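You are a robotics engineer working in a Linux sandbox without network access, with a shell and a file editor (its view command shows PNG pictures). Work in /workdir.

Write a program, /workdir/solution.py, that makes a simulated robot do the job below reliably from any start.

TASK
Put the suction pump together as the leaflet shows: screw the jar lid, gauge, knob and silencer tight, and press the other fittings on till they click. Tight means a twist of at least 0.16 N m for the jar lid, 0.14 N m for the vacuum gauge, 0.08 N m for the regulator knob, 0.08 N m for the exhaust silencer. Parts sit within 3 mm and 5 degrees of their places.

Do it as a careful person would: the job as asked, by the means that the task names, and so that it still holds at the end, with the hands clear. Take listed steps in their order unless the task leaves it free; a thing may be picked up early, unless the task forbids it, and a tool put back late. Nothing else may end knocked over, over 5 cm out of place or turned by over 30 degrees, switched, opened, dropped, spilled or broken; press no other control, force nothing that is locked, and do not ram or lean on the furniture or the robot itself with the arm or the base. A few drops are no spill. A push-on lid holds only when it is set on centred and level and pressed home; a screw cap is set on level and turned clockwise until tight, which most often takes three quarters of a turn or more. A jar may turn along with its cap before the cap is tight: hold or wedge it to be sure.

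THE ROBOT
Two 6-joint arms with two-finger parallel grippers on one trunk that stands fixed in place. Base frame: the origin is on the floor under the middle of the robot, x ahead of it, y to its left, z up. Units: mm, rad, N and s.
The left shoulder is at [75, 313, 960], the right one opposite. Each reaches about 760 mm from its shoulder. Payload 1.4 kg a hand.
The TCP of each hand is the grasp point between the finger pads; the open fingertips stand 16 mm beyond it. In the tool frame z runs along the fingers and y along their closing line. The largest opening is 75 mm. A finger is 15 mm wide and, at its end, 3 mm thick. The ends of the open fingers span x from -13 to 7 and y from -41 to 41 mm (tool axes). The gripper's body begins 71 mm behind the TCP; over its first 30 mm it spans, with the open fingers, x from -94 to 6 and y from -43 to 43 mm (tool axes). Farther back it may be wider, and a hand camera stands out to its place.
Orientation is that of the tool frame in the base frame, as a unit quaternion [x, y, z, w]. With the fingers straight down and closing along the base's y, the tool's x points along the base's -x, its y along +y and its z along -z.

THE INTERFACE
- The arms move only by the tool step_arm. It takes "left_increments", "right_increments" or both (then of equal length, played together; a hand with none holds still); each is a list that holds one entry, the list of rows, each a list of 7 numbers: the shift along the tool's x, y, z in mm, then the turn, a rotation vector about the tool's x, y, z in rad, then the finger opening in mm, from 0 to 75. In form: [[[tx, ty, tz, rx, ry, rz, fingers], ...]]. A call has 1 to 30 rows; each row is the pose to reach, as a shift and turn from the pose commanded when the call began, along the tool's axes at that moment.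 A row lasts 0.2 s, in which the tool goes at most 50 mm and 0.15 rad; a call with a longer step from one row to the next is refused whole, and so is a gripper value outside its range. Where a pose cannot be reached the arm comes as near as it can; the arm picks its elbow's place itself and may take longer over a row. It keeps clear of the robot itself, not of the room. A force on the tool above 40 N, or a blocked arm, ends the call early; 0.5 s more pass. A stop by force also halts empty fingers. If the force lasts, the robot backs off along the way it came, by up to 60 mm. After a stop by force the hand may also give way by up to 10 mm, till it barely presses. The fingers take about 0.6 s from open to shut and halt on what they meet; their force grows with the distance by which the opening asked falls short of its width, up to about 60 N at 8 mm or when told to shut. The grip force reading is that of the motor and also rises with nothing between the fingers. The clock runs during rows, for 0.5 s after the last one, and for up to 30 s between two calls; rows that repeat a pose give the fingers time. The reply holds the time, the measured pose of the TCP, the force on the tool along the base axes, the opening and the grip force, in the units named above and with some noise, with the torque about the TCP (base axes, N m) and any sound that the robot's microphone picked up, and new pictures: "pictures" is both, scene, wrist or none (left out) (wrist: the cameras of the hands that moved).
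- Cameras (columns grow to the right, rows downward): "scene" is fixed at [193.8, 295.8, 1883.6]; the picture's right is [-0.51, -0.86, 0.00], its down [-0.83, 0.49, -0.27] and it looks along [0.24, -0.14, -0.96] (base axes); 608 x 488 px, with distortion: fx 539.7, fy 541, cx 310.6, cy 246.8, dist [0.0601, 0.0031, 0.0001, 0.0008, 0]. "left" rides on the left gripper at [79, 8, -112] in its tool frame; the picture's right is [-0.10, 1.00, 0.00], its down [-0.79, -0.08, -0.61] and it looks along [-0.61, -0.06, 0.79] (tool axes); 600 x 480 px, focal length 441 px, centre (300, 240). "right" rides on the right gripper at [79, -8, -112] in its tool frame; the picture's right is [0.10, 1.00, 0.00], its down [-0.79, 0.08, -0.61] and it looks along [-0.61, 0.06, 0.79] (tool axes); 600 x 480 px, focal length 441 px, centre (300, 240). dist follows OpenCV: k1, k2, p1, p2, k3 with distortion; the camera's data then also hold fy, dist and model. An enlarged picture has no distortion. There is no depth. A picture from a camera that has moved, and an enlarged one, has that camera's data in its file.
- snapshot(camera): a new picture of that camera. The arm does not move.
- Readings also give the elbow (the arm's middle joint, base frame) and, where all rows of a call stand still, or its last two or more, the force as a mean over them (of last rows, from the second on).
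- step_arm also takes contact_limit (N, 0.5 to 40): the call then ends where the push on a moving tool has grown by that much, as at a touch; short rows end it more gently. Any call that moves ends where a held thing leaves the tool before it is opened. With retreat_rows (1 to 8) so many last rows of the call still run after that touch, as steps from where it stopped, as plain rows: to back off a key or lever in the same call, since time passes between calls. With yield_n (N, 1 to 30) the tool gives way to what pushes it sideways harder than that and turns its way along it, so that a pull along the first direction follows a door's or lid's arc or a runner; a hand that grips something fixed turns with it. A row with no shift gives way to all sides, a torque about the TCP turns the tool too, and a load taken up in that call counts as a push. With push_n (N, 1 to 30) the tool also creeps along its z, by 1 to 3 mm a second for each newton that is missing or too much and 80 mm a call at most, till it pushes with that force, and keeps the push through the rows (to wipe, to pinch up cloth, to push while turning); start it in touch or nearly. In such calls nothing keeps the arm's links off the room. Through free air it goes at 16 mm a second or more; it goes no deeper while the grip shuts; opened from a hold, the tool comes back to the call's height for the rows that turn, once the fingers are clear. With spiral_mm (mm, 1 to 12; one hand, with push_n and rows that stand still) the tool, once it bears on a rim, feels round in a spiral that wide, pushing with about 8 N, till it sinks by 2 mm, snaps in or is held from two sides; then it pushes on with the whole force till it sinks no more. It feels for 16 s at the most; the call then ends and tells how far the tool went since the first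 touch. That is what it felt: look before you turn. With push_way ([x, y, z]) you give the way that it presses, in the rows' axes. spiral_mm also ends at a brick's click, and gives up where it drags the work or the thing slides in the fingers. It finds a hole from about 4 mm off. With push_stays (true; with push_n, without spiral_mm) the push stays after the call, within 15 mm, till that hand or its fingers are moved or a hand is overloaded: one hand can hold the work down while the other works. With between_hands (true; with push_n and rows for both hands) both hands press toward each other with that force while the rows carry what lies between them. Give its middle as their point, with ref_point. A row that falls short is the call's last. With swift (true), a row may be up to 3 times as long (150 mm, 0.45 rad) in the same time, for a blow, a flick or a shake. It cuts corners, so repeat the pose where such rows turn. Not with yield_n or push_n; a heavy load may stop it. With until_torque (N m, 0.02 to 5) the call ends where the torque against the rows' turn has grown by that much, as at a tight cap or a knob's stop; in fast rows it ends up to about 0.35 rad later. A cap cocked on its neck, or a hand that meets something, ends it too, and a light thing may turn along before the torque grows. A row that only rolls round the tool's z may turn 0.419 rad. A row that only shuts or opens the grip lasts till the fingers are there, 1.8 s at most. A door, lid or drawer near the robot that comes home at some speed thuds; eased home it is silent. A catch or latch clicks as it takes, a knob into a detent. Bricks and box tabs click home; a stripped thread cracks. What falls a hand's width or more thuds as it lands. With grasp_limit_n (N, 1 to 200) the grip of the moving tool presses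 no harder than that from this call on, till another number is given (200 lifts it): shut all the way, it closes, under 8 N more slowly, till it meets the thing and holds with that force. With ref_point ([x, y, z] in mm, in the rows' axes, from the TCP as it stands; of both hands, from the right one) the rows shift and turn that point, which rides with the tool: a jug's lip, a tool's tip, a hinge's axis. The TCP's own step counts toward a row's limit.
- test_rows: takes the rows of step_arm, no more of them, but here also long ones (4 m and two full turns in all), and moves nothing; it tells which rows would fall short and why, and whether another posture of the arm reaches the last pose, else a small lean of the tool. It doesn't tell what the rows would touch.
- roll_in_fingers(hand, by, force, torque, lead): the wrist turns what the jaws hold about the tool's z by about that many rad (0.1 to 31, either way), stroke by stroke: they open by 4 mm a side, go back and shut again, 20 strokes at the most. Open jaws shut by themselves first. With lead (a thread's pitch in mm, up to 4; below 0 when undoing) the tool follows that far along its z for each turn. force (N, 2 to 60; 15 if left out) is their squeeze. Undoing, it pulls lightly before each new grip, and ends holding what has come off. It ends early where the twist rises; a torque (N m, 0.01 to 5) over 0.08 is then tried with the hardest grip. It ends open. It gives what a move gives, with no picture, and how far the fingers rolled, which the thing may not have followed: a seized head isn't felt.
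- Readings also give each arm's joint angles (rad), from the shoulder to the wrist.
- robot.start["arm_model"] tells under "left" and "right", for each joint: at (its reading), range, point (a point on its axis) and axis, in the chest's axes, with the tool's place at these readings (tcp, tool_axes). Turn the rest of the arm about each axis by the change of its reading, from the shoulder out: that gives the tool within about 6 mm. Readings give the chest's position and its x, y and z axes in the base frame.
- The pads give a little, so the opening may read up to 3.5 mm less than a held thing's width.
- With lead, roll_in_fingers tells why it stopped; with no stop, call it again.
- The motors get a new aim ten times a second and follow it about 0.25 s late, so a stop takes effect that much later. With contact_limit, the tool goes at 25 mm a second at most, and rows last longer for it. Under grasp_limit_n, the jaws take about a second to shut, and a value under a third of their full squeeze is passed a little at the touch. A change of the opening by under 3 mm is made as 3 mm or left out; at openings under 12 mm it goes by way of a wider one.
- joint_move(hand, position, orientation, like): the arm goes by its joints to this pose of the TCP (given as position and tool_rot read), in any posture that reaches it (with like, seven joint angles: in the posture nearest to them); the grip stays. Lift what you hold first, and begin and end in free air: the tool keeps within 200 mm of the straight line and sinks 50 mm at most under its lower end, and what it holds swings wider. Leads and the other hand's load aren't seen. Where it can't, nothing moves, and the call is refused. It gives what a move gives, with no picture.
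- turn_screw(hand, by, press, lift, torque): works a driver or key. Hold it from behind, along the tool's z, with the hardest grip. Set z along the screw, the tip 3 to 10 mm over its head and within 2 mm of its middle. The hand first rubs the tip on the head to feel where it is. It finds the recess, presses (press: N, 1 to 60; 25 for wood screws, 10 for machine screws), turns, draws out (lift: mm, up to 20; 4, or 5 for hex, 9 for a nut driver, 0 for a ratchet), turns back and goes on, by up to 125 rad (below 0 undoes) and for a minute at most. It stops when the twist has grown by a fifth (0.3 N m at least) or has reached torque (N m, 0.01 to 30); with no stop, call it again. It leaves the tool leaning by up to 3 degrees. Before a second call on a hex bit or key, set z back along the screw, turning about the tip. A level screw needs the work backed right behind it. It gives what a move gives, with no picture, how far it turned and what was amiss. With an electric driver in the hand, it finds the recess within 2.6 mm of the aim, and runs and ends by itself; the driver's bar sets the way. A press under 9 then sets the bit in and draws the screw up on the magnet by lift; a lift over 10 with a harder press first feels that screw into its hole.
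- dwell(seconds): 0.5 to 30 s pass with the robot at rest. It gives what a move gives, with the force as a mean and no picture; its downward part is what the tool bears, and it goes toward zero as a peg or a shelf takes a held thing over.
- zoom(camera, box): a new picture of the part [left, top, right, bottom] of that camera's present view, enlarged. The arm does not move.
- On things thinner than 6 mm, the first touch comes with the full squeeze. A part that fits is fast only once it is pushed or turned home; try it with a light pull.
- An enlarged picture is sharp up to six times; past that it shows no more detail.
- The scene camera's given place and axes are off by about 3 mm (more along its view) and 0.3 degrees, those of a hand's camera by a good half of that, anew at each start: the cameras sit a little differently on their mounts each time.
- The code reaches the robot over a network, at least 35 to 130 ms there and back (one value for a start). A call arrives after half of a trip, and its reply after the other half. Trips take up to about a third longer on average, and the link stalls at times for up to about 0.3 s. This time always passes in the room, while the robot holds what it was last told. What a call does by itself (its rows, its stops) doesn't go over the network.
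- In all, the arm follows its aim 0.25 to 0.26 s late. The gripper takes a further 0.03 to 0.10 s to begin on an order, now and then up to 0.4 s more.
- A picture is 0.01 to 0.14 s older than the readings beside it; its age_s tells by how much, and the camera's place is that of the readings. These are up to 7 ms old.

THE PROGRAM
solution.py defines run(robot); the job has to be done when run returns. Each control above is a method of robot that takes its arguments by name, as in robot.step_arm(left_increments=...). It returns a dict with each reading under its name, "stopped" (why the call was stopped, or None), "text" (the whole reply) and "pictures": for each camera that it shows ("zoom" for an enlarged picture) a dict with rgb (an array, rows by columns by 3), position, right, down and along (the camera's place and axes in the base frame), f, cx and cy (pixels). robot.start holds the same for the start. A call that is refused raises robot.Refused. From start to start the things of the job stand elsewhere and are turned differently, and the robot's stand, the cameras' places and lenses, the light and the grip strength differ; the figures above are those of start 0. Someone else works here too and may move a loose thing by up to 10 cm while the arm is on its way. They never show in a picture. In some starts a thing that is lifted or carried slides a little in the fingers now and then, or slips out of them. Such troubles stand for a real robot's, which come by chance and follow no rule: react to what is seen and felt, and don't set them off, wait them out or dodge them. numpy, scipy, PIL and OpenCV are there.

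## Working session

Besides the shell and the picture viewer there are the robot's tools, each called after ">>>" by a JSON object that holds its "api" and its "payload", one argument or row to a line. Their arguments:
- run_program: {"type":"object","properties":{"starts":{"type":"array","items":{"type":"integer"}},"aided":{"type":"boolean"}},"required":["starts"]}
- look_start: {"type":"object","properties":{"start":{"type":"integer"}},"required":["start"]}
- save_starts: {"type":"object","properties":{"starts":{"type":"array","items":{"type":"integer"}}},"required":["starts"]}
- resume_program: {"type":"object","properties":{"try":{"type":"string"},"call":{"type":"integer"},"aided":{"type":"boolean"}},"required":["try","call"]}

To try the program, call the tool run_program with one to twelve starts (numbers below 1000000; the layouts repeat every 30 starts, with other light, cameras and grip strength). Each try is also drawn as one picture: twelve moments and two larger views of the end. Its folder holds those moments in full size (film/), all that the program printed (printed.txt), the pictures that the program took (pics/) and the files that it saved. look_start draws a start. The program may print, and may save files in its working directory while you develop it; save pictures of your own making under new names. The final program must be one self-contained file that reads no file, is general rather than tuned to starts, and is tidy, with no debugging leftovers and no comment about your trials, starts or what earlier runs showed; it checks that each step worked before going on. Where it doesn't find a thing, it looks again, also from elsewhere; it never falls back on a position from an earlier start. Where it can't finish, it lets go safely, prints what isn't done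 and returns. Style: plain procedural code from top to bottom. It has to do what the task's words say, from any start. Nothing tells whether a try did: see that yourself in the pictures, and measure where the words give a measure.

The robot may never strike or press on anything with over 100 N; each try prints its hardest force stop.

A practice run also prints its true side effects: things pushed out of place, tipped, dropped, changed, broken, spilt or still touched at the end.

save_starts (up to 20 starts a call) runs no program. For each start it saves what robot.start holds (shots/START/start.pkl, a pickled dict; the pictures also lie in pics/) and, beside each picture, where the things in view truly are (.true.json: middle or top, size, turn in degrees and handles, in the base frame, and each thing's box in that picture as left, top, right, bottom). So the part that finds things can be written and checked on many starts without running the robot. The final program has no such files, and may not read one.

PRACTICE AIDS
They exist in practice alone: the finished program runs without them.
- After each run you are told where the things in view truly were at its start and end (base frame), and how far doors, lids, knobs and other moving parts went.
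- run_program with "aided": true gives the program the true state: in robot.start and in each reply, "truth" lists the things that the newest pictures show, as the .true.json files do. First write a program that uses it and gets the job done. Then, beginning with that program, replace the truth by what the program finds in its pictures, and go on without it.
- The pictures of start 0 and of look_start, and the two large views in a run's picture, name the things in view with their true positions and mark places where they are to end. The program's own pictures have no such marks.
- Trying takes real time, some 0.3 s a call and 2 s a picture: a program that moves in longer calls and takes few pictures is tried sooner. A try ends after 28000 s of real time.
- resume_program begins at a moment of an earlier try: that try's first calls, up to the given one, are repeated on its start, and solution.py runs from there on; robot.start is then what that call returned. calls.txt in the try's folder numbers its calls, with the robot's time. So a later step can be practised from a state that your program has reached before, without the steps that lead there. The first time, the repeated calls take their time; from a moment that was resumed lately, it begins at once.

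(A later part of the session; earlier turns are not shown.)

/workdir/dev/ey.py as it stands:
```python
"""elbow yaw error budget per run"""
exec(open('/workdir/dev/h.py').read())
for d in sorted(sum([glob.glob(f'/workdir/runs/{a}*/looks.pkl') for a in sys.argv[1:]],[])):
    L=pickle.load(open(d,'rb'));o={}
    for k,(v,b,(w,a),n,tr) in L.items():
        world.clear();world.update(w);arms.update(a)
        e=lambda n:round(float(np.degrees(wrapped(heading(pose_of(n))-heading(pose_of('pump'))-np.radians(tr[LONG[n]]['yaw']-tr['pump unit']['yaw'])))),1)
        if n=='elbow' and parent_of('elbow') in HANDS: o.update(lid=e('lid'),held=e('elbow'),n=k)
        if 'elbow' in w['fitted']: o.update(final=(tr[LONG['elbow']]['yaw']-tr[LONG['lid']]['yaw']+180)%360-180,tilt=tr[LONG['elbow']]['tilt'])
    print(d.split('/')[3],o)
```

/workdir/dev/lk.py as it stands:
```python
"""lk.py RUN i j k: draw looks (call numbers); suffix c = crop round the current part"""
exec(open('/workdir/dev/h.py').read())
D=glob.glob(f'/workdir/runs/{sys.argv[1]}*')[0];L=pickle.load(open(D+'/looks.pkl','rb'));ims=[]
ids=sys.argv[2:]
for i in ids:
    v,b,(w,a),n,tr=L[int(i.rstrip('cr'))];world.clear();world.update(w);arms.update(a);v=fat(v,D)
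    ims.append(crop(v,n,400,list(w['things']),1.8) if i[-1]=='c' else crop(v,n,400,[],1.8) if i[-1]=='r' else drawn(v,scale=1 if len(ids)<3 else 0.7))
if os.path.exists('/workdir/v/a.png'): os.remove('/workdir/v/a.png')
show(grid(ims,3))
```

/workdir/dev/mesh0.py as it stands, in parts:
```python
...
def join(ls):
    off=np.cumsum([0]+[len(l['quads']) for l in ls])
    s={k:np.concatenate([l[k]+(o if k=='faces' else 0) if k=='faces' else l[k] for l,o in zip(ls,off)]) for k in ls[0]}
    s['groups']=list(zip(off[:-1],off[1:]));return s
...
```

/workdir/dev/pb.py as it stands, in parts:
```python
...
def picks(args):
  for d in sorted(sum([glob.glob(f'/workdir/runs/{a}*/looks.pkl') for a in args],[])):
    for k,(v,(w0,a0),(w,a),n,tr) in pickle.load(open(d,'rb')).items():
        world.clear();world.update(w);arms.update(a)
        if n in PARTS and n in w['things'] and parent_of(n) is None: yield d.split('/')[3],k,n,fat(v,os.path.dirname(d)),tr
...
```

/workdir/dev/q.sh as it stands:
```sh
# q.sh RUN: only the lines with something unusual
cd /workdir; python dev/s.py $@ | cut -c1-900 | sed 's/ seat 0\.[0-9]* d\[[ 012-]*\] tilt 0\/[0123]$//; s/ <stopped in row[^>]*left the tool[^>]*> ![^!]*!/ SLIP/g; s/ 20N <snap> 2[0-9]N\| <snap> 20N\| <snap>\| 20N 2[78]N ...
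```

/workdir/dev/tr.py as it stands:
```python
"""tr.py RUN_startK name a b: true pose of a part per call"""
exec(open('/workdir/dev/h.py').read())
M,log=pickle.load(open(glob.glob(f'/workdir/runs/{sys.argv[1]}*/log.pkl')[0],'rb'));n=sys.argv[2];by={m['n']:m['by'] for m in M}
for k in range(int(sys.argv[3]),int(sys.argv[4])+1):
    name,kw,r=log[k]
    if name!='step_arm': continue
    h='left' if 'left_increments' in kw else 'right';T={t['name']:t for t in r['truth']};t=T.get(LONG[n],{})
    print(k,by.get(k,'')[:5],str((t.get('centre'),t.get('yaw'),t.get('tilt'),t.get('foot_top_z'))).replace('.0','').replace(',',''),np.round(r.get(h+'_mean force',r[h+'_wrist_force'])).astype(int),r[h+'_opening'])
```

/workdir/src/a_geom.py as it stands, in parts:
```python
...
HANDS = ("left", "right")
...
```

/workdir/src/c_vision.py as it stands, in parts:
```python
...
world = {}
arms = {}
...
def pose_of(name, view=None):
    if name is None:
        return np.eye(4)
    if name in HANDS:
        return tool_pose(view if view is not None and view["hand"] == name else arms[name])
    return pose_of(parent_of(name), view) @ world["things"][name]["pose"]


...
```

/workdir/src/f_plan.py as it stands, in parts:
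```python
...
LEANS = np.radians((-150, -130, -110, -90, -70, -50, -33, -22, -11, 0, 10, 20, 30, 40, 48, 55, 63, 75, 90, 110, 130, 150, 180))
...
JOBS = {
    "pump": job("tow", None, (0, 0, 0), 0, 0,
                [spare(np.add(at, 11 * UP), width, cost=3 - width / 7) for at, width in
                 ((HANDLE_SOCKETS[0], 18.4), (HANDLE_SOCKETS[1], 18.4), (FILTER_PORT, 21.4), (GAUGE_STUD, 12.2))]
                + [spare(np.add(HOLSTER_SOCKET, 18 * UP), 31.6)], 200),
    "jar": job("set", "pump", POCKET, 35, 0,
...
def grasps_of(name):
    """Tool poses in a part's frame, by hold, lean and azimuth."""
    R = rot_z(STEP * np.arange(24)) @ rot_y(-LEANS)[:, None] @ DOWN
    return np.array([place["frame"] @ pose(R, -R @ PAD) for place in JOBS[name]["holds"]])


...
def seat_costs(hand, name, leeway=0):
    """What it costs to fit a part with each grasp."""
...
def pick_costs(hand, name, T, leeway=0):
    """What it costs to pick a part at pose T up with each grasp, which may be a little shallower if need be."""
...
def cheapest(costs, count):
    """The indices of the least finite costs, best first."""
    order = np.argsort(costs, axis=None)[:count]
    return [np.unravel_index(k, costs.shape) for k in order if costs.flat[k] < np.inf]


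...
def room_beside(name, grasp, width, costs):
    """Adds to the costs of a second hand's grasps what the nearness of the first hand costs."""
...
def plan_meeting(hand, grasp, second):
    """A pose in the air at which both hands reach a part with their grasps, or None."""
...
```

```bash
cd /workdir && bash dev/q.sh 043 | cut -c1-700; python dev/ey.py 043
```

```text
## 043_start60 163 #80 survey [] [] <towed [446. 177. 802.] [434.0, 182.0, 799.0]>
606s #298 knob: l0/40 L#307 !it doesn't show in the fingers! SEARCH#315 {True 4 d[ 0 1 -1] tilt 72/73 [324, 196, 754] 73} l0/40 L#332 in9 st:l/20/150 T2157 T2160
1066s #496 filter: l0/20 L#502 in10 20N <snap stopped in row 4 (left hand): the force on the t>
1146s #542 pipe: l0/20 L#547 in4 20N 25N 30N
1185s #565 wand: r0/20 R#575 in3 seat 0.64 NO d[0 1 0] tilt 0/4 !it isn't on its seat! SEARCH#593 {True 4 d[0 1 0] tilt 4/4 [334, 106, 833] 4} l0/10 L#606 in3
The pump is assembled.
1387 #660 end; real 1836 in calls 1417
## 043_start61 172 #80 survey [] []
448s #222 silencer: r3/90(hand over) SLIP SEARCH#230 {True 4 d[-2 -1 1] tilt 90/90 [416, -319, 756] 90} r3/-110(hand over) R#245 L#254 in2 st:l/0/180 T725 T730
848s #385 gauge: r0/30 R#392 in2 st:l/0/180 !no free way for the right arm! st:l/0/180 !no free way for the right arm! st:l/0/180 !no free way for the right arm! st:l/0/180 !no free way for the right arm! st:l/0/180 !no free way for the right arm! st:l/0/180 !no free way for the right arm! st:l/0/180 !no free way for the right arm! st:l/0/180 !no free way for the right arm! st:l/0/180 !no free way for the right arm! st:l/0/180 !no free way for the right arm! st:l/0/180 !no free way for the right arm! st:l/0/180 !no free way for the right arm! st:l/0/180 !no free way for the right arm! st:l/0/180 !no free way for the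 right arm! st:l/0/180 !no free way for the right arm! st:l/0/180 !no free wa
888s #403 elbow: l0/0(set down) !no free way for the right arm! l0/0(set down) L#418 r2/40 R#434 in8
1272s #581 gauge: st:l/10/180 T675 T677
The pump is assembled.
1349 #611 end; real 2112 in calls 1396
## 043_start62 163 #80 survey [] []
770s #359 gauge: r0/10 !the gauge doesn't show where it was! {True 4 d[ 0 -2 0] tilt 1/0 [385, -378, 759] 0} r0/10 R#375 in3 st:r/10/180 T723 T726
1195s #554 handle: r1/-70(hand over and back) R#560 L#570 R#585 in6 20N 25N 30N 33N in12 20N 25N 30N 33N
The pump is assembled.
1356 #619 end; real 1856 in calls 1408
## 043_start63 168 #81 survey [] [] <towed [473. 176. 802.] [463.0, 177.0, 799.0]>
211s #98 jar: l0/20 L#105 in-2 seat 0.45 NO d[0 1 0] tilt 0/0
260s #126 cage: l0/30 L#141 in-0 seat 0.58 NO d[0 0 0] tilt 0/0
343s #179 gasket: l0/20 L#187 in7 20N 28N seat 0.62 NO d[ 2 -1 -5] tilt 0/15 seat 0.62 NO d[ 2 -1 -5] tilt 0/15 !it isn't on its seat! SEARCH#214 {True 4 d[ 2 -1 -5] tilt 0/15 [535, 226, 870] 15}
1108s #522 holster: l3/40(set down) L#530 l1/30 L#542 MISS[12.6 -8.6 22.3] in3 19N seat 0.00 NO d[0 0 0] tilt 0/0
The pump is assembled.
1406 #676 end; real 1859 in calls 1452
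## 043_start64 168 #80 survey [] [('handle', [3.0, 0.0, -4.0, -7.0, -1.0])]
858s #425 gauge: r0/40 R#432 in3 st:r/48/90 T771 T773
The pump is assembled.
1319 #652 end; real 1804 in calls 1408
## 043_start65 165 #80 survey [] []
1352s #679 handle: r1/30(set down) R#689 <thud> l0/30 !the handle doesn't show where it was! {False 4 [354, 120, 9] 88} {False 8 [354, 120, 9] 88} {False 36 [354, 120, 9] 88} SEARCH#776 {False 28 [354, 120, 9] 88} {False 32 [354, 120, 9] 88} SEARCH#842 {False 28 [354, 120, 9] 88} SEARCH#901 {False 28 [354, 120, 9] 88} {False 32 [354, 120, 9] 88} SEARCH#967 {False 28 [354, 120, 9] 88}
Not fitted: handle
2104 #1025 end; real 2507 in calls 1900
## 043_start66 164 #80 survey [] []
206s #100 cage: l0/40 L#109 <stopped in row 9 (left hand): the held thing left the tool; > seat 0.50 NO d[ 4 -4 -3] tilt 0/12 seat 0.54 NO d[ 4 -4 -3] tilt 0/12 !it isn't on its seat! SEARCH#130 {True 4 d[ 0 0 -1] tilt 12/12 [567, 72, 851] 12} l0/48 L#143 in0
1117s #526 holster: l0/55 L#534 MISS[ 2.6 -2.6 20.7] MISS[ 3.8 -0.4 21.9] MISS[ 3.6 -1.7 20.6] MISS[ 2.1 -1.8 20.3] MISS[ 1.7 -2. 20. ] !it doesn't go in! L#575 r0/40 R#588 in-2
1272s #603 pipe: r3/110(hand over) R#608 L#617 in3 20N 25N 30N
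1396s #667 handle: r0/30 SLIP SEARCH#679 {True 4 d[ 0 0 -1] tilt 90/88 [560, -120, 753] 88} r1/-90(hand over) R#692 L#702 in5
The pump is assembled.
1507 #719 end; real 2028 in calls 1602
## 043_start67 162 #80 survey [] []
The pump is assembled.
1182 #568 end; real 1641 in calls 1262
## 043_start68 164 #80 survey [] []
The pump is assembled.
1117 #525 end; real 1536 in calls 1156
## 043_start69 169 #80 survey [] [] <towed [532.  -4. 802.] [540.0, -6.0, 799.0]> <towed [488. -16. 802.] [497.0, -19.0, 799.0]> !it can't be pulled nearer! !it can't be pulled nearer! !it can't be pulled nearer!
780s #414 cage: l0/48 L#420 in-0 seat 0.58 NO d[1 1 0] tilt 0/0
877s #467 gasket: l0/40 L#476 in3 20N 24N
1051s #553 silencer: r0/75(set down) !the silencer doesn't show where it was! {True 4 d[ 0 0 -1] tilt 90/90 [520, -206, 757] 90} r4/20(hand over) R#570 L#579 in1 st:l/10/180 T723 T738
1216s #622 knob: r0/30 !the knob doesn't show where it was! {True 4 d[-2 2 4] tilt 4/0 [350, -279, 758] 0} r0/30 R#640 in10 st:l/40/135 T2162 T2163
1484s #730 gauge: r0/30 !the gauge doesn't show where it was! {True 4 d[-1 -1 -1] tilt 1/0 [534, -298, 759] 0} r0/30 R#749 in1 st:l/10/180 T723 T726
1635s #792 elbow: l0/0(set down) L#797 r0/40 !it has shifted! r0/40 R#819 in8
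1735s #837 filter: r0/20 !the filter doesn't show where it was! {True 4 d[0 0 0] tilt 1/0 [447, -232, 767] 0} r0/20 R#853 in8
1845s #892 pipe: r1/-22(hand over) !the fingers closed to 0 mm, which isn't its width! r2/-22(hand over) !the pipe doesn't show where it was! {True 4 d[-1 -2 1] tilt 4/3 [383, -389, 766] 3} r2/-22(hand over) R#917 L#927 in14 20N 21N in14 20N 21N in14 20N 21N in13 20N 21N in13 20N 21N !it doesn't go in! L#990 R#1002 L#1011 in4
2103s #1029 wand: r0/20 !the wand doesn't show where it was! {True 4 d[-2 0 1] tilt 1/0 [575, -386, 813] 0} r0/20 R#1047 in3
2177s #1067 handle: r0/10 !the handle doesn't show where it was! {True 4 d[-1 0 0] tilt 3/3 [523, -398, 775] 3} r0/10 R#1087 in10
The pump is assembled.
2262 #1106 end; real 2604 in calls 2055
043_start60 {'lid': 0.6, 'held': -0.8, 'n': 482, 'final': 1.0, 'tilt': 0}
043_start61 {'lid': 0.6, 'held': -3.8, 'n': 438, 'final': 5.0, 'tilt': 0}
043_start62 {'lid': -0.4, 'held': -0.3, 'n': 425, 'final': 1.0, 'tilt': 0}
043_start63 {'lid': -1.0, 'held': 7.1, 'n': 486, 'final': -8.0, 'tilt': 0}
043_start64 {'lid': 1.5, 'held': -0.8, 'n': 504, 'final': 2.0, 'tilt': 0}
043_start65 {'lid': -0.8, 'held': -0.8, 'n': 563, 'final': 0.0, 'tilt': 0}
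043_start66 {'lid': -0.8, 'held': 2.2, 'n': 488, 'final': -3.0, 'tilt': 0}
043_start67 {'lid': 1.3, 'held': -1.2, 'n': 422, 'final': 1.0, 'tilt': 0}
043_start68 {'lid': -1.2, 'held': -0.2, 'n': 399, 'final': -1.0, 'tilt': 0}
043_start69 {'lid': -0.6, 'held': -0.0, 'n': 823, 'final': 0.0, 'tilt': 0}
```

```bash
cd /workdir && grep -A22 '#679 == handle' runs/043_start65/o.txt | cut -c1-130; python dev/tr.py 043_start65 handle 686 700; python dev/lk.py 043_start65 $(grep -A16 '#679 == handle' runs/043_start65/o.txt | grep ' look ' | sed 's/.*#\([0-9]*\).*/\1/' | head -2)
```

```text
1352 #679 == handle None
1352 #679 grasp right 1 30 0 set down
1380 #682 look r pump 0.53/171 d[ 0  1 -1] tilt 3/3 e6
1386 #687 trim [-2.4 -0.1 -2.5] -> [-0.8  0.2 -1.4] 0.4deg 4
1388 #688 took 15.6 0.50/217 d[ 0  1 -1] tilt 3/3
1390 #689 lifted 44 45
1390 #689 == handle right
1397 #691 look r pump 0.62/205 held 0.44/69 d[ 1  2 -4] tilt 30/30 e6
1404 #695 TEXT heard: thud
1404 #695 == handle None
1404 #695 grasp left 0 30 12 None
1416 #698 look l pump 0.43/7 d[ -49 -132  782] tilt 30/88 e8
handle: the handle doesn't show where it was
1416 #698 == handle None
1440 #708 found False 4  [354.0, 120.0, 9.0] 88
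1474 #718 found False 8  [354.0, 120.0, 9.0] 88
1575 #776 found False 36  [354.0, 120.0, 9.0] 88
1575 #776 == handle MISSING
1692 #834 found False 28  [354.0, 120.0, 9.0] 88
1726 #842 found False 32  [354.0, 120.0, 9.0] 88
1726 #842 == handle MISSING
1843 #901 found False 28  [354.0, 120.0, 9.0] 88
1843 #901 == handle MISSING
686 trim ([587 -162 775] -118 3 [740 810]) [ 2 -1  0] 42.0
687 trim ([587 -162 775] -118 3 [740 810]) [3 0 0] 42.0
688 set_g ([586 -161 775] -119 3 [740 810]) [1 0 0] 15.6
689 glide ([585 -161 818] -119 3 [782 853]) [-1  1 -2] 15.6
690 trave ([306 -11 829] -103 30 [775 882]) [-2 -3 -1] 15.6
692 glide ([305 -12 805] -102 30 [751 859]) [ 0 -1  2] 15.6
693 glide ([305 -13 793] -102 30 [739 847]) [0 0 1] 15.6
694 set_g ([293 -51 773] -102 10 [739 806]) [0 0 1] 37.6
695 glide ([345 110 19] 152 99 [4 34]) [-1  0 -2] 37.6
696 trave ([354 120 9] 150 88 [-1 18]) [ 2 -2  2] 37.6
697 trave ([354 120 9] 150 88 [-1 18]) [-2  1  0] 42.9
699 trave ([354 120 9] 150 88 [-1 18]) [ 0  0 -2] 42.9
700  ([354 120 9] 150 88 [-1 18]) [2 2 1] 74.6
```

View /workdir/v/a.png

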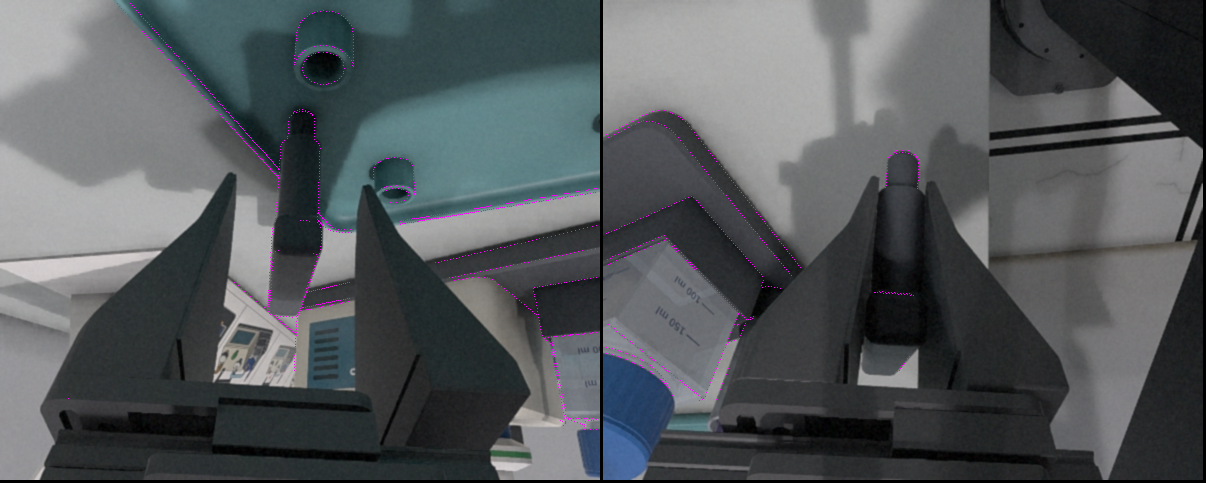

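```bash
cd /workdir && cat > /tmp/t.py <<'E'
exec(open('/workdir/dev/h.py').read())
(w,a),_,tr=pickle.load(open('/workdir/runs/043_start65/cp_679.pkl','rb'));world.update(w);arms.update(a);name='handle'
seats={h:seat_costs(h,name) for h in HANDS};picks={h:pick_costs(h,name,pose_of(name)) for h in HANDS}
def ls(c,n=14): return ' '.join('%d/%d/%d:%.1f'%(i[0],round(np.degrees(LEANS[i[1]])),i[2],c[i]) for i in cheapest(c,n))
for h in HANDS: print(h,'seat',ls(seats[h]));print(h,'pick',(picks[h]<np.inf).sum(),ls(np.where(picks[h]==picks[h].min(-1,keepdims=True),picks[h],np.inf),60))
G=grasps_of(name)
for i in cheapest(picks['right'],400):
    c=room_beside(name,G[i],JOBS[name]['holds'][i[0]]['width'],seats['left'])
    if c.min()<np.inf: j=cheapest(c,1)[0];print(i[0],round(np.degrees(LEANS[i[1]])),i[2],'%.1f'%picks['right'][i],ls(c,3),plan_meeting('right',G[i],G[j]) is not None)
E
python /tmp/t.py | head -40
```

```text
left seat 0/30/0:1.1 0/30/12:1.1 0/40/12:2.4 0/40/0:2.4
left pick 0 
right seat 
right pick 39 1/20/0:0.8 2/20/0:0.8 1/30/0:0.9 2/30/0:0.9 1/-11/13:1.0 2/-11/13:1.0 0/30/0:1.0 1/-22/13:1.0 2/-22/13:1.0 1/0/13:1.1 1/40/0:1.1 2/40/0:1.1 0/40/0:1.1 4/40/0:1.2 4/30/0:1.2 3/30/0:1.2 3/40/0:1.2 1/48/23:1.3 2/-33/13:1.4 4/48/0:1.4 0/48/0:1.4 2/48/0:1.4 1/55/22:1.4 3/48/0:1.5 2/55/23:1.5 4/55/0:1.6 0/55/0:1.6 2/63/23:1.8 0/63/0:2.0 1/-33/13:2.5
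```

```bash
cd /workdir; wc -l src/*.py solution.py; ls runs | tail -15; cat src/f_plan.py
```

```text
   165 src/a_geom.py
    24 src/b2_colours.py
   216 src/b_shapes.py
   131 src/c2_fallen.py
   496 src/c_vision.py
   338 src/d_motion.py
   161 src/e_survey.py
   353 src/f_plan.py
   511 src/g_hands.py
   128 src/h_main.py
  2769 solution.py
  5292 total
043_start65
043_start66
043_start67
043_start68
043_start69
dry0_
dry11_
dry13_
dry1_
dry2_
dry3_
dry4_
dry7_
dry8_
dry9_

# ---------------------------------------------------------------- how each part is held and where it goes

ANY, SQUARE, ACROSS = tuple(range(24)), (0, 6, 12, 18), (0, 12)
STEP = np.pi / 12
SHALLOWER = 3
CHANGES = ("hand over", "set down", "hand over and back")
LEANS = np.radians((-150, -130, -110, -90, -70, -50, -33, -22, -11, 0, 10, 20, 30, 40, 48, 55, 63, 75, 90, 110, 130, 150, 180))


def hold(at, width, sides=ANY, cost=0.0, slack=26):
    """A place for the pads by which a part can be fitted, with the azimuths (in steps) that suit it."""
    return {"frame": pose(None, at), "width": width, "sides": list(sides), "cost": cost, "final": True, "slack": slack}


def spare(at, width, sides=ANY, cost=0.0, rolled=False):
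    """A hold that is only good for moving a part; rolled, the fingers close along its axis."""
    return {**hold(at, width, sides, cost), "frame": pose(rot_x(rolled * np.pi / 2), at), "final": False}


def job(way, on, at, entry, rest, holds, squeeze=30, stands=True):
    """How a part is fitted, on what and where, and how far above that it first touches and comes to rest."""
    return {"way": way, "on": on, "at": np.array(at, float), "entry": entry, "rest": rest, "holds": holds, "squeeze": squeeze,
            "stands": stands}


JOBS = {
    "pump": job("tow", None, (0, 0, 0), 0, 0,
                [spare(np.add(at, 11 * UP), width, cost=3 - width / 7) for at, width in
                 ((HANDLE_SOCKETS[0], 18.4), (HANDLE_SOCKETS[1], 18.4), (FILTER_PORT, 21.4), (GAUGE_STUD, 12.2))]
                + [spare(np.add(HOLSTER_SOCKET, 18 * UP), 31.6)], 200),
    "jar": job("set", "pump", POCKET, 35, 0,
               [hold((0, 0, 70), 56, SQUARE), hold((0, 0, 95), 48, cost=1), spare((0, 0, 18), 56, SQUARE)], 25),
    "cage": job("set", "jar", (0, 0, 64), 36, 0,
                [hold((0, 0, 48), 24, slack=12), spare((0, 0, 10), 24), spare((0, 0, 22), 24), spare((0, 0, 36), 48)], 20),
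    "ball": job("lay", "cage", (0, 0, 49), 1, 3, [hold((0, 0, 13), 14)], 15),
    "gasket": job("lay", "cage", (0, 0, 38), 10, 7, [hold((0, 0, 5.5), 47)], 5),
    "lid": job("screw", "jar", (0, 0, 89.6), 17.5, 4, [hold((0, 0, 15), 58), hold((0, 0, 22), 58, cost=1), spare((0, 0, 6), 58)]),
    "silencer": job("screw", "pump", SILENCER_STUD, 11.5, 4,
                    [hold((0, 0, 30), 25), hold((0, 0, 21), 25, cost=0.5), hold((0, 0, 37), 25, cost=1.5), spare((0, 0, 4), 22),
                     spare((0, 0, 20), 40, ACROSS, 1.5, rolled=True)]),
    "knob": job("screw", "pump", KNOB_STUD, 11.5, 8,
                [hold((0, 0, 21), 28), hold((0, 0, 26), 28, cost=1.5), spare((0, 0, 3), 19.4), spare((0, 0, 16), 28)]),
    "gauge": job("screw", "pump", GAUGE_STUD, 11.5, 3,
                 [hold((0, 0, 22), 43.6), hold((0, 0, 27), 43.6, cost=1.5), spare((0, 0, 2), 22.8), spare((0, 0, 17), 43.6)]),
    "elbow": job("press", "lid", (0, -20.3, 26.3), 13.5, 8,
                 [hold((0, 0, 17), 14, (5, 6, 7, 17, 18, 19)), hold((0, 0, 23), 14, (5, 6, 7, 17, 18, 19), 1),
                  hold((0, -6.5, 19), 27, ACROSS, 1), spare((0, 0, 2), 14), spare((0, 0, 13), 26, ACROSS, 1, rolled=True),
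                  spare((0, -16, 19), 8.5, cost=1, rolled=True)]),
    "filter": job("press", "pump", FILTER_PORT, 12.2, 8,
                  [hold((0, 0, 42.5), 10.8), hold((0, 0, 22), 44, cost=0.3), spare((0, 0, 3), 11.8)], stands=False),
    "holster": job("set", "pump", HOLSTER_SOCKET, 24.7, 0,
                   [hold((0, 0, 72), 23.6), hold((0, 0, 82), 23.6, cost=0.5), spare((0, 0, 14), 23.6), spare((0, 0, 36), 23.6)]),
    "pipe": job("press", "pump", (-46.3, 0, DECK + 32), 14, 8,
                [hold((27, 0, 41.3), 11.8, ACROSS), spare((-24, 0, 41.3), 11.8, ACROSS), spare((-41.5, 0, 10), 15.4),
                 spare((41.5, 0, 10), 18)]
                + [spare((x, 0, 41.3), 11.8, ACROSS, 0.5, rolled=True) for x in (-24, 24)]),
    "wand": job("set", "holster", (0, 0, 4), 81, 7,
                [hold((0, 0, 109), 14.8), spare((0, 0, 80), 14.8), spare((0, 0, 45), 6.6, cost=1.5)], stands=False),
    "handle": job("press", "pump", (45.15, 59.9, DECK), 15.1, 9,
                  [hold((0, 0, 57), 17.4, ACROSS)] + [spare((x, 0, z), 15.8) for x in (-42, 42) for z in (23, 38)]
                  + [spare((x, 0, 58), 14, ACROSS, 0.5, rolled=True) for x in (-23, 23)], stands=False),
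}


def seat_poses(name):
    """The poses, alike by symmetry, in which a part may be put on."""
    base = pose_of(JOBS[name]["on"]) @ pose(None, JOBS[name]["at"])
    period = STEP if JOBS[name]["way"] == "screw" else KINDS[name]["period"] or STEP
    return base @ pose(rot_z(np.arange(0, 6.28, period)))


def grasps_of(name):
    """Tool poses in a part's frame, by hold, lean and azimuth."""
    R = rot_z(STEP * np.arange(24)) @ rot_y(-LEANS)[:, None] @ DOWN
    return np.array([place["frame"] @ pose(R, -R @ PAD) for place in JOBS[name]["holds"]])


def grasp_on(name):
    """The tool's pose in the frame of the part that it holds."""
    return inverse(world["things"][name]["pose"])


def padded(balls):
    """The balls, with a margin round all but those of the fingers."""
    return balls + np.where(balls[..., 3:] > 12, (0, 0, 0, 4), 0)


def grasp_costs(name):
    """What each grasp costs in itself; infinite where it doesn't suit or the hand would meet the part."""
    grasps = grasps_of(name)
    costs = np.full(grasps.shape[:3], np.inf)
    for k, place in enumerate(JOBS[name]["holds"]):
        balls = carried(grasps[k][:, place["sides"]], padded(hand_balls(place["width"] + 3)))
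        costs[k][:, place["sides"]] = np.where(gap_to(balls, name, np.eye(4), 2) > -1, place["cost"], np.inf)
    return costs


def backed(T, distance=40):
    return T @ pose(None, (0, 0, -distance))


def pose_costs(hand, T, width, without, leeway=0):
    """What it costs to have the tool at each pose and to back out of it; infinite where it can't, even with some leeway."""
    q = joints_at(hand, T)
    room = np.minimum(joint_room(hand, q), joint_room(hand, joints_at(hand, backed(T)))) + leeway / 80
    low = carried(T, BODY_BALLS)
    usable = (room > 0) & ((low[..., 2] - low[..., 3]).min(-1) > TABLE_Z + 3)
    costs = np.full(room.shape, np.inf)
    if usable.any():
        T, q, balls = T[usable], q[usable], hand_balls(width + 10)
        at, behind = arm_balls(hand, q, balls), carried(backed(T), balls)
        shut = carried(T, hand_balls(width)[balls[:, 2] > 5])
        grown = np.concatenate([shut, padded(at)], -2)
        beside = np.minimum(clearance(at + (0, 0, 9, 0), without, 14), clearance(behind, without, 14)) + leeway
        downward = np.arccos(np.clip(-T[:, 2, 2], -1, 1))
        cost = (downward ** 2 + 0.4 * (q[:, 4] - np.pi / 2) ** 2 + 0.08 * q[:, 5] ** 2 + 0.05 / (room[usable] + 0.03)
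                + 6 / np.maximum(beside, 1))
        costs[usable] = np.where((clearance(grown, without, 2) > -1.5 - leeway) & (beside > 2) & (trunk_gap(behind) > 3), cost, np.inf)
    return costs


def lifting_costs(hand, T, rise, leeway=0):
    """Nothing where the tool can go straight up from each pose, else infinite."""
    return np.where(joint_room(hand, joints_at(hand, shifted(T, rise * UP))) > -leeway / 80, 0, np.inf)


def stroke_lengths(costs):
    """For each azimuth, how many steps the tool can turn clockwise from there."""
    free = np.stack([np.roll(costs, k, -1) < np.inf for k in range(13)])
    return np.maximum(np.cumprod(free, 0).sum(0) - 1, 0)


def hardest_push(hand, q):
    """The downward force at which the soft joints give so far that the arm counts as blocked."""
    effects = np.nan_to_num(jacobian(hand, q, PAD))
    return 0.67 / (np.linalg.norm((effects[..., 3:, :] * effects[..., 2:3, :] / 1000 / STIFFNESS).sum(-1), axis=-1) + 1e-9)


def blindness(hand, name, T):
    """For each tool pose at a part's seat, what it costs if the camera is below the seat, straight over it or behind a thing."""
    above = shifted(T, (JOBS[name]["entry"] + 5) * UP)
    sight = carried(above, np.c_[np.linspace(mount(hand)[:3, 3], PAD, 14)[:-3], np.zeros(11)])
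    lower = sight[..., 0, 2] < seat_poses(name)[0][2, 3] + JOBS[name]["entry"] + 5
    plumb = unit(sight[..., 0, :3] - sight[..., -1, :3])[..., 2] > 0.975
    return 4 * lower + plumb + 1.5 * (clearance(sight, [name], 1) < 0)


def fitting_costs(hand, name, T, width, leeway=0):
    """What it costs to fit a part with the tool at poses that are listed by azimuth along the last axis."""
    work = JOBS[name]
    lowest = shifted(T, 3 * UP) if work["way"] == "lay" else T
    costs = pose_costs(hand, lowest, width, [name], leeway) + lifting_costs(hand, T, work["entry"] + 24, leeway)
    costs += blindness(hand, name, T)
    if work["way"] == "screw":
        costs[stroke_lengths(costs) < 1] = np.inf
    if work["way"] == "press":
        costs += ((38 if name == "pipe" else 34) / hardest_push(hand, joints_at(hand, T))) ** 10
    return costs


def seat_costs(hand, name, leeway=0):
    """What it costs to fit a part with each grasp."""
    grasps, seats = grasps_of(name), seat_poses(name)
    costs = np.full(grasps.shape[:3], np.inf)
    for k, place in enumerate(JOBS[name]["holds"]):
        if place["final"]:
            costs[k] = fitting_costs(hand, name, seats[0] @ grasps[k], place["width"], leeway)
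    if name == "ball":
        return np.full(costs.shape, costs.min())
    return np.min([np.roll(costs, k, -1) for k in range(0, 24, 24 // len(seats))], 0) + grasp_costs(name)


def pick_costs(hand, name, T, leeway=0):
    """What it costs to pick a part at pose T up with each grasp, which may be a little shallower if need be."""
    grasps, costs = grasps_of(name), grasp_costs(name)
    for k, place in enumerate(JOBS[name]["holds"]):
        suits = costs[k] < np.inf
        tools = backed(T @ grasps[k][suits], SHALLOWER)
        costs[k][suits] += pose_costs(hand, tools, place["width"], [name], leeway) + lifting_costs(hand, tools, 50, leeway)
    return costs


def all_seats_in_reach():
    """Whether every part can be fitted in its turn, even with the pump a little farther off and the elbow on the far side."""
    things = dict(world["things"])
    put("pump", shifted(pose_of("pump"), (8, 0, 0)))
    reached = True
    for name in PARTS:
        reached = reached and any(seat_costs(hand, name).min() < 9 for hand in HANDS)
        put(name, min(seat_poses(name), key=lambda T: T[0, 1]))
    world["things"] = things
    return reached


def plan_towing():
    """The hand and grasp for pulling the pump nearer along the line of the hand, and the free way that it is to go."""
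    T = pose_of("pump")
    tools = T @ grasps_of("pump")
    for k, *index in cheapest(np.array([pick_costs(hand, "pump", T) - 8 * tools[..., 0, 2] for hand in HANDS]), 40):
        way = -45 * unit(tools[tuple(index)][:3, 2] * (1, 1, 0))
        if way[0] < -25 and clearance(part_balls("pump", shifted(T, way)), ["pump"]) > 3:
            return HANDS[k], tuple(index), way
    raise Setback("it can't be pulled nearer")


def cheapest(costs, count):
    """The indices of the least finite costs, best first."""
    order = np.argsort(costs, axis=None)[:count]
    return [np.unravel_index(k, costs.shape) for k in order if costs.flat[k] < np.inf]


def best_seat(hand, name):
    """Which of a held part's seat poses suits the arm best, or None."""
    held, width = world["things"][name]["pose"], arms[hand]["opening"]
    if name == "ball":
        grasps = grasps_of(name)[0]
        for index in cheapest(fitting_costs(hand, name, seat_poses(name)[0] @ grasps, width), 1):
            R = grasps[index][:3, :3].T
            put(name, pose(R, apply(held, SHAPES[name]["middle"]) - R @ SHAPES[name]["middle"]), hand)
            return 0
    costs = fitting_costs(hand, name, seat_poses(name) @ inverse(held), width, 2)
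    return costs.argmin() if arms[hand]["hold"]["final"] and costs.min() < np.inf else None


def plan_tamping(name, opening):
    """The hand and grasp that suit best for pressing on a part that is on its seat."""
    grasps = grasps_of(name)[0]
    tools = shifted(pose_of(name) @ grasps, 3 * UP)
    costs = [fitting_costs(hand, name, tools, opening) + np.nan_to_num(np.abs(joints_at(hand, tools) - true_joints(hand))).max(-1)
             for hand in HANDS]
    for k, *index in cheapest(np.array(costs), 1):
        return HANDS[k], grasps[tuple(index)]
    raise Setback("no hand can press it down")


def plan_strokes(name):
    """The hand, the grasp and the angle of the longest easy stroke for screwing a started part down."""
    tools, width = pose_of(name) @ grasps_of(name)[0], JOBS[name]["holds"][0]["width"]
    costs = np.array([pose_costs(hand, tools, min(width + 8, 65), [name]) for hand in HANDS]) + grasp_costs(name)[0]
    worst = np.maximum.accumulate([np.roll(costs, k, -1) for k in range(13)])[1:]
    for steps, k, *index in cheapest(worst + 30 / np.arange(1, 13)[:, None, None, None], 1):
        return HANDS[k], (0, *index), STEP * (steps + 1)
    raise Setback("no hand can turn it")


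# ---------------------------------------------------------------- changing the grasp


def ways_to_rest(name, grasp):
    """The turns in which a held part can lie or stand, the one in which the tool comes most steeply first."""
    rests = KINDS[name]["rests"][0 if JOBS[name]["stands"] else 1:]
    spins = rot_z(np.arange(0, 6.28, KINDS[name]["period"] or STEP))
    rests = [min(R @ spins, key=lambda R: R[2] @ grasp[:3, 2]) for R in rests]
    return sorted(rests, key=lambda R: R[2] @ grasp[:3, 2])


def plan_setting_down(hand, name, grasp, width, R, seats=None):
    """A free pose in which a hand can set a part down, tilted by R, and from which it can go to its seats; or None."""
    places = world["random"].uniform((180, -450, 0), (680, 600, 0), (2500, 3))
    places = places[work_area(places, -30)]
    places[:, 2] = floor_height(places)
    reach = np.linalg.norm((SHAPES[name]["corners"] - SHAPES[name]["middle"]) @ R[:2].T, axis=1).max()
    around = places[:, None] + np.vstack([circle(reach + 14, 16), circle(reach / 2, 6)])
    free = ((floor_height(around) == places[:, 2:]).all(1) & (places[:, 2] < TABLE_Z + 10)
            & (clearance(np.concatenate([around + 7 * UP, 0 * around[..., :1]], -1), [name], 7) > 6))
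    if not free.any():
        return None
    T = np.array([resting_pose(name, rot_z(world["random"].uniform(0, 2 * np.pi)) @ R, place) for place in places[free]])
    costs = pose_costs(hand, T @ grasp, width, [name]) + lifting_costs(hand, T @ grasp, 40) + np.abs(T[:, 1, 3]) / 150
    options = []
    for index in cheapest(costs, 30):
        onward = min((pick_costs(each, name, T[index]) + seats[each]).min() for each in HANDS) if seats else 0
        if onward < np.inf:
            options.append((costs[index] + onward, T[index]))
        if len(options) == 4:
            break
    return min(options, key=lambda option: option[0], default=(0, None))[1]


def room_beside(name, grasp, width, costs):
    """Adds to the costs of a second hand's grasps what the nearness of the first hand costs."""
    first = carried(grasp, np.vstack([hand_balls(width), hand_balls(width + 10)[:2 * len(FINGER_BALLS)]]))
    grasps, costs = grasps_of(name), costs.copy()
    for k, place in enumerate(JOBS[name]["holds"]):
        costs[k][grasps[k][..., :3, 2] @ grasp[:3, 2] > 0.3] = np.inf
        usable = costs[k] < np.inf
        if usable.any():
            balls = hand_balls(place["width"] + 14)
            balls[:, 3] *= 1.4
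            gaps = gap_between(carried(grasps[k][usable], balls), first)
            costs[k][usable] += np.where(gaps > 2.5, 15 / np.maximum(gaps, 1), np.inf)
    return costs


def plan_meeting(hand, grasp, second):
    """A pose in the air at which both hands reach a part with their grasps, or None."""
    random = world["random"]
    T = pose(Rotation.from_quat(random.normal(size=(6000, 4))).as_matrix(), random.uniform((300, -120, 880), (520, 120, 1150), (6000, 3)))
    tools = {hand: T @ grasp, OTHER[hand]: T @ second}
    q = {each: joints_at(each, tools[each]) for each in HANDS}
    room = np.min([joint_room(each, joints_at(each, backed(tools[each], distance))) for each in HANDS for distance in (0, 45)], 0)
    for index in cheapest(np.where(room > 0.04, T[:, 2, 3] / 1500 - np.minimum(room, 0.25), np.inf), 40):
        balls = [arm_balls(each, q[each][index], BODY_BALLS) for each in HANDS]
        gaps = [min(clearance(own), trunk_gap(own), gap_between(own[:10], other)) for own, other in (balls, balls[::-1])]
        if min(gaps) > 35 and clearance(np.c_[T[index][None, :3, 3], 50]) > 40:
            return T[index]
    return None


def plan_handing_over(hand, name, grasp, width, seats, and_back):
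    """The other hand's grasp and the part's pose for handing it over to be fitted, or to be handed back; or None."""
    costs = grasp_costs(name) + world["random"].uniform(0, 1, seats[hand].shape) if and_back else seats[OTHER[hand]]
    for index in cheapest(room_beside(name, grasp, width, costs), 8):
        second, place = grasps_of(name)[index], JOBS[name]["holds"][index[0]]
        T = plan_meeting(hand, grasp, second)
        if T is not None and (not and_back or plan_handing_over(OTHER[hand], name, second, place["width"], seats, False)):
            return index, T
    return None


def plan_change(way, hand, name, grasp, width, seats):
    """The other hand's grasp (None to set the part down) and the part's pose for one way of changing grasps, or None."""
    if way != "set down":
        return plan_handing_over(hand, name, grasp, width, seats, way == "hand over and back")
    for R in ways_to_rest(name, grasp)[:2]:
        T = plan_setting_down(hand, name, grasp, width, R, seats) if R[2] @ grasp[:3, 2] < -0.2 else None
        if T is not None:
            return None, T
    return None


def choose_grasp(name, leeway=0):
    """The hand and grasp with which to pick a part up: one that also fits it, or else one that can be changed."""
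    seats = {hand: seat_costs(hand, name, leeway / 3) for hand in HANDS}
    picks = np.array([pick_costs(hand, name, pose_of(name), leeway) for hand in HANDS])
    direct = picks + [seats[hand] for hand in HANDS]
    easiest = min(seats[hand].min() for hand in HANDS)
    if direct.min() > picks.min() + easiest + 4:
        picks += world["random"].uniform(0, 1, picks.shape)
        for way in CHANGES:
            for k, *index in cheapest(np.where(picks == picks.min(-1, keepdims=True), picks, np.inf), 6 if way == "set down" else 40):
                index = tuple(index)
                if plan_change(way, HANDS[k], name, grasps_of(name)[index], JOBS[name]["holds"][index[0]]["width"], seats):
                    return HANDS[k], index, way
    for k, *index in cheapest(direct, 1):
        return HANDS[k], tuple(index), None
    for k, *index in cheapest(picks + easiest, 1):
        return HANDS[k], tuple(index), "set down"
    if leeway < 5:
        return choose_grasp(name, leeway + 2.5)
    lose(name)
    raise Setback("no grasp suits it")
```

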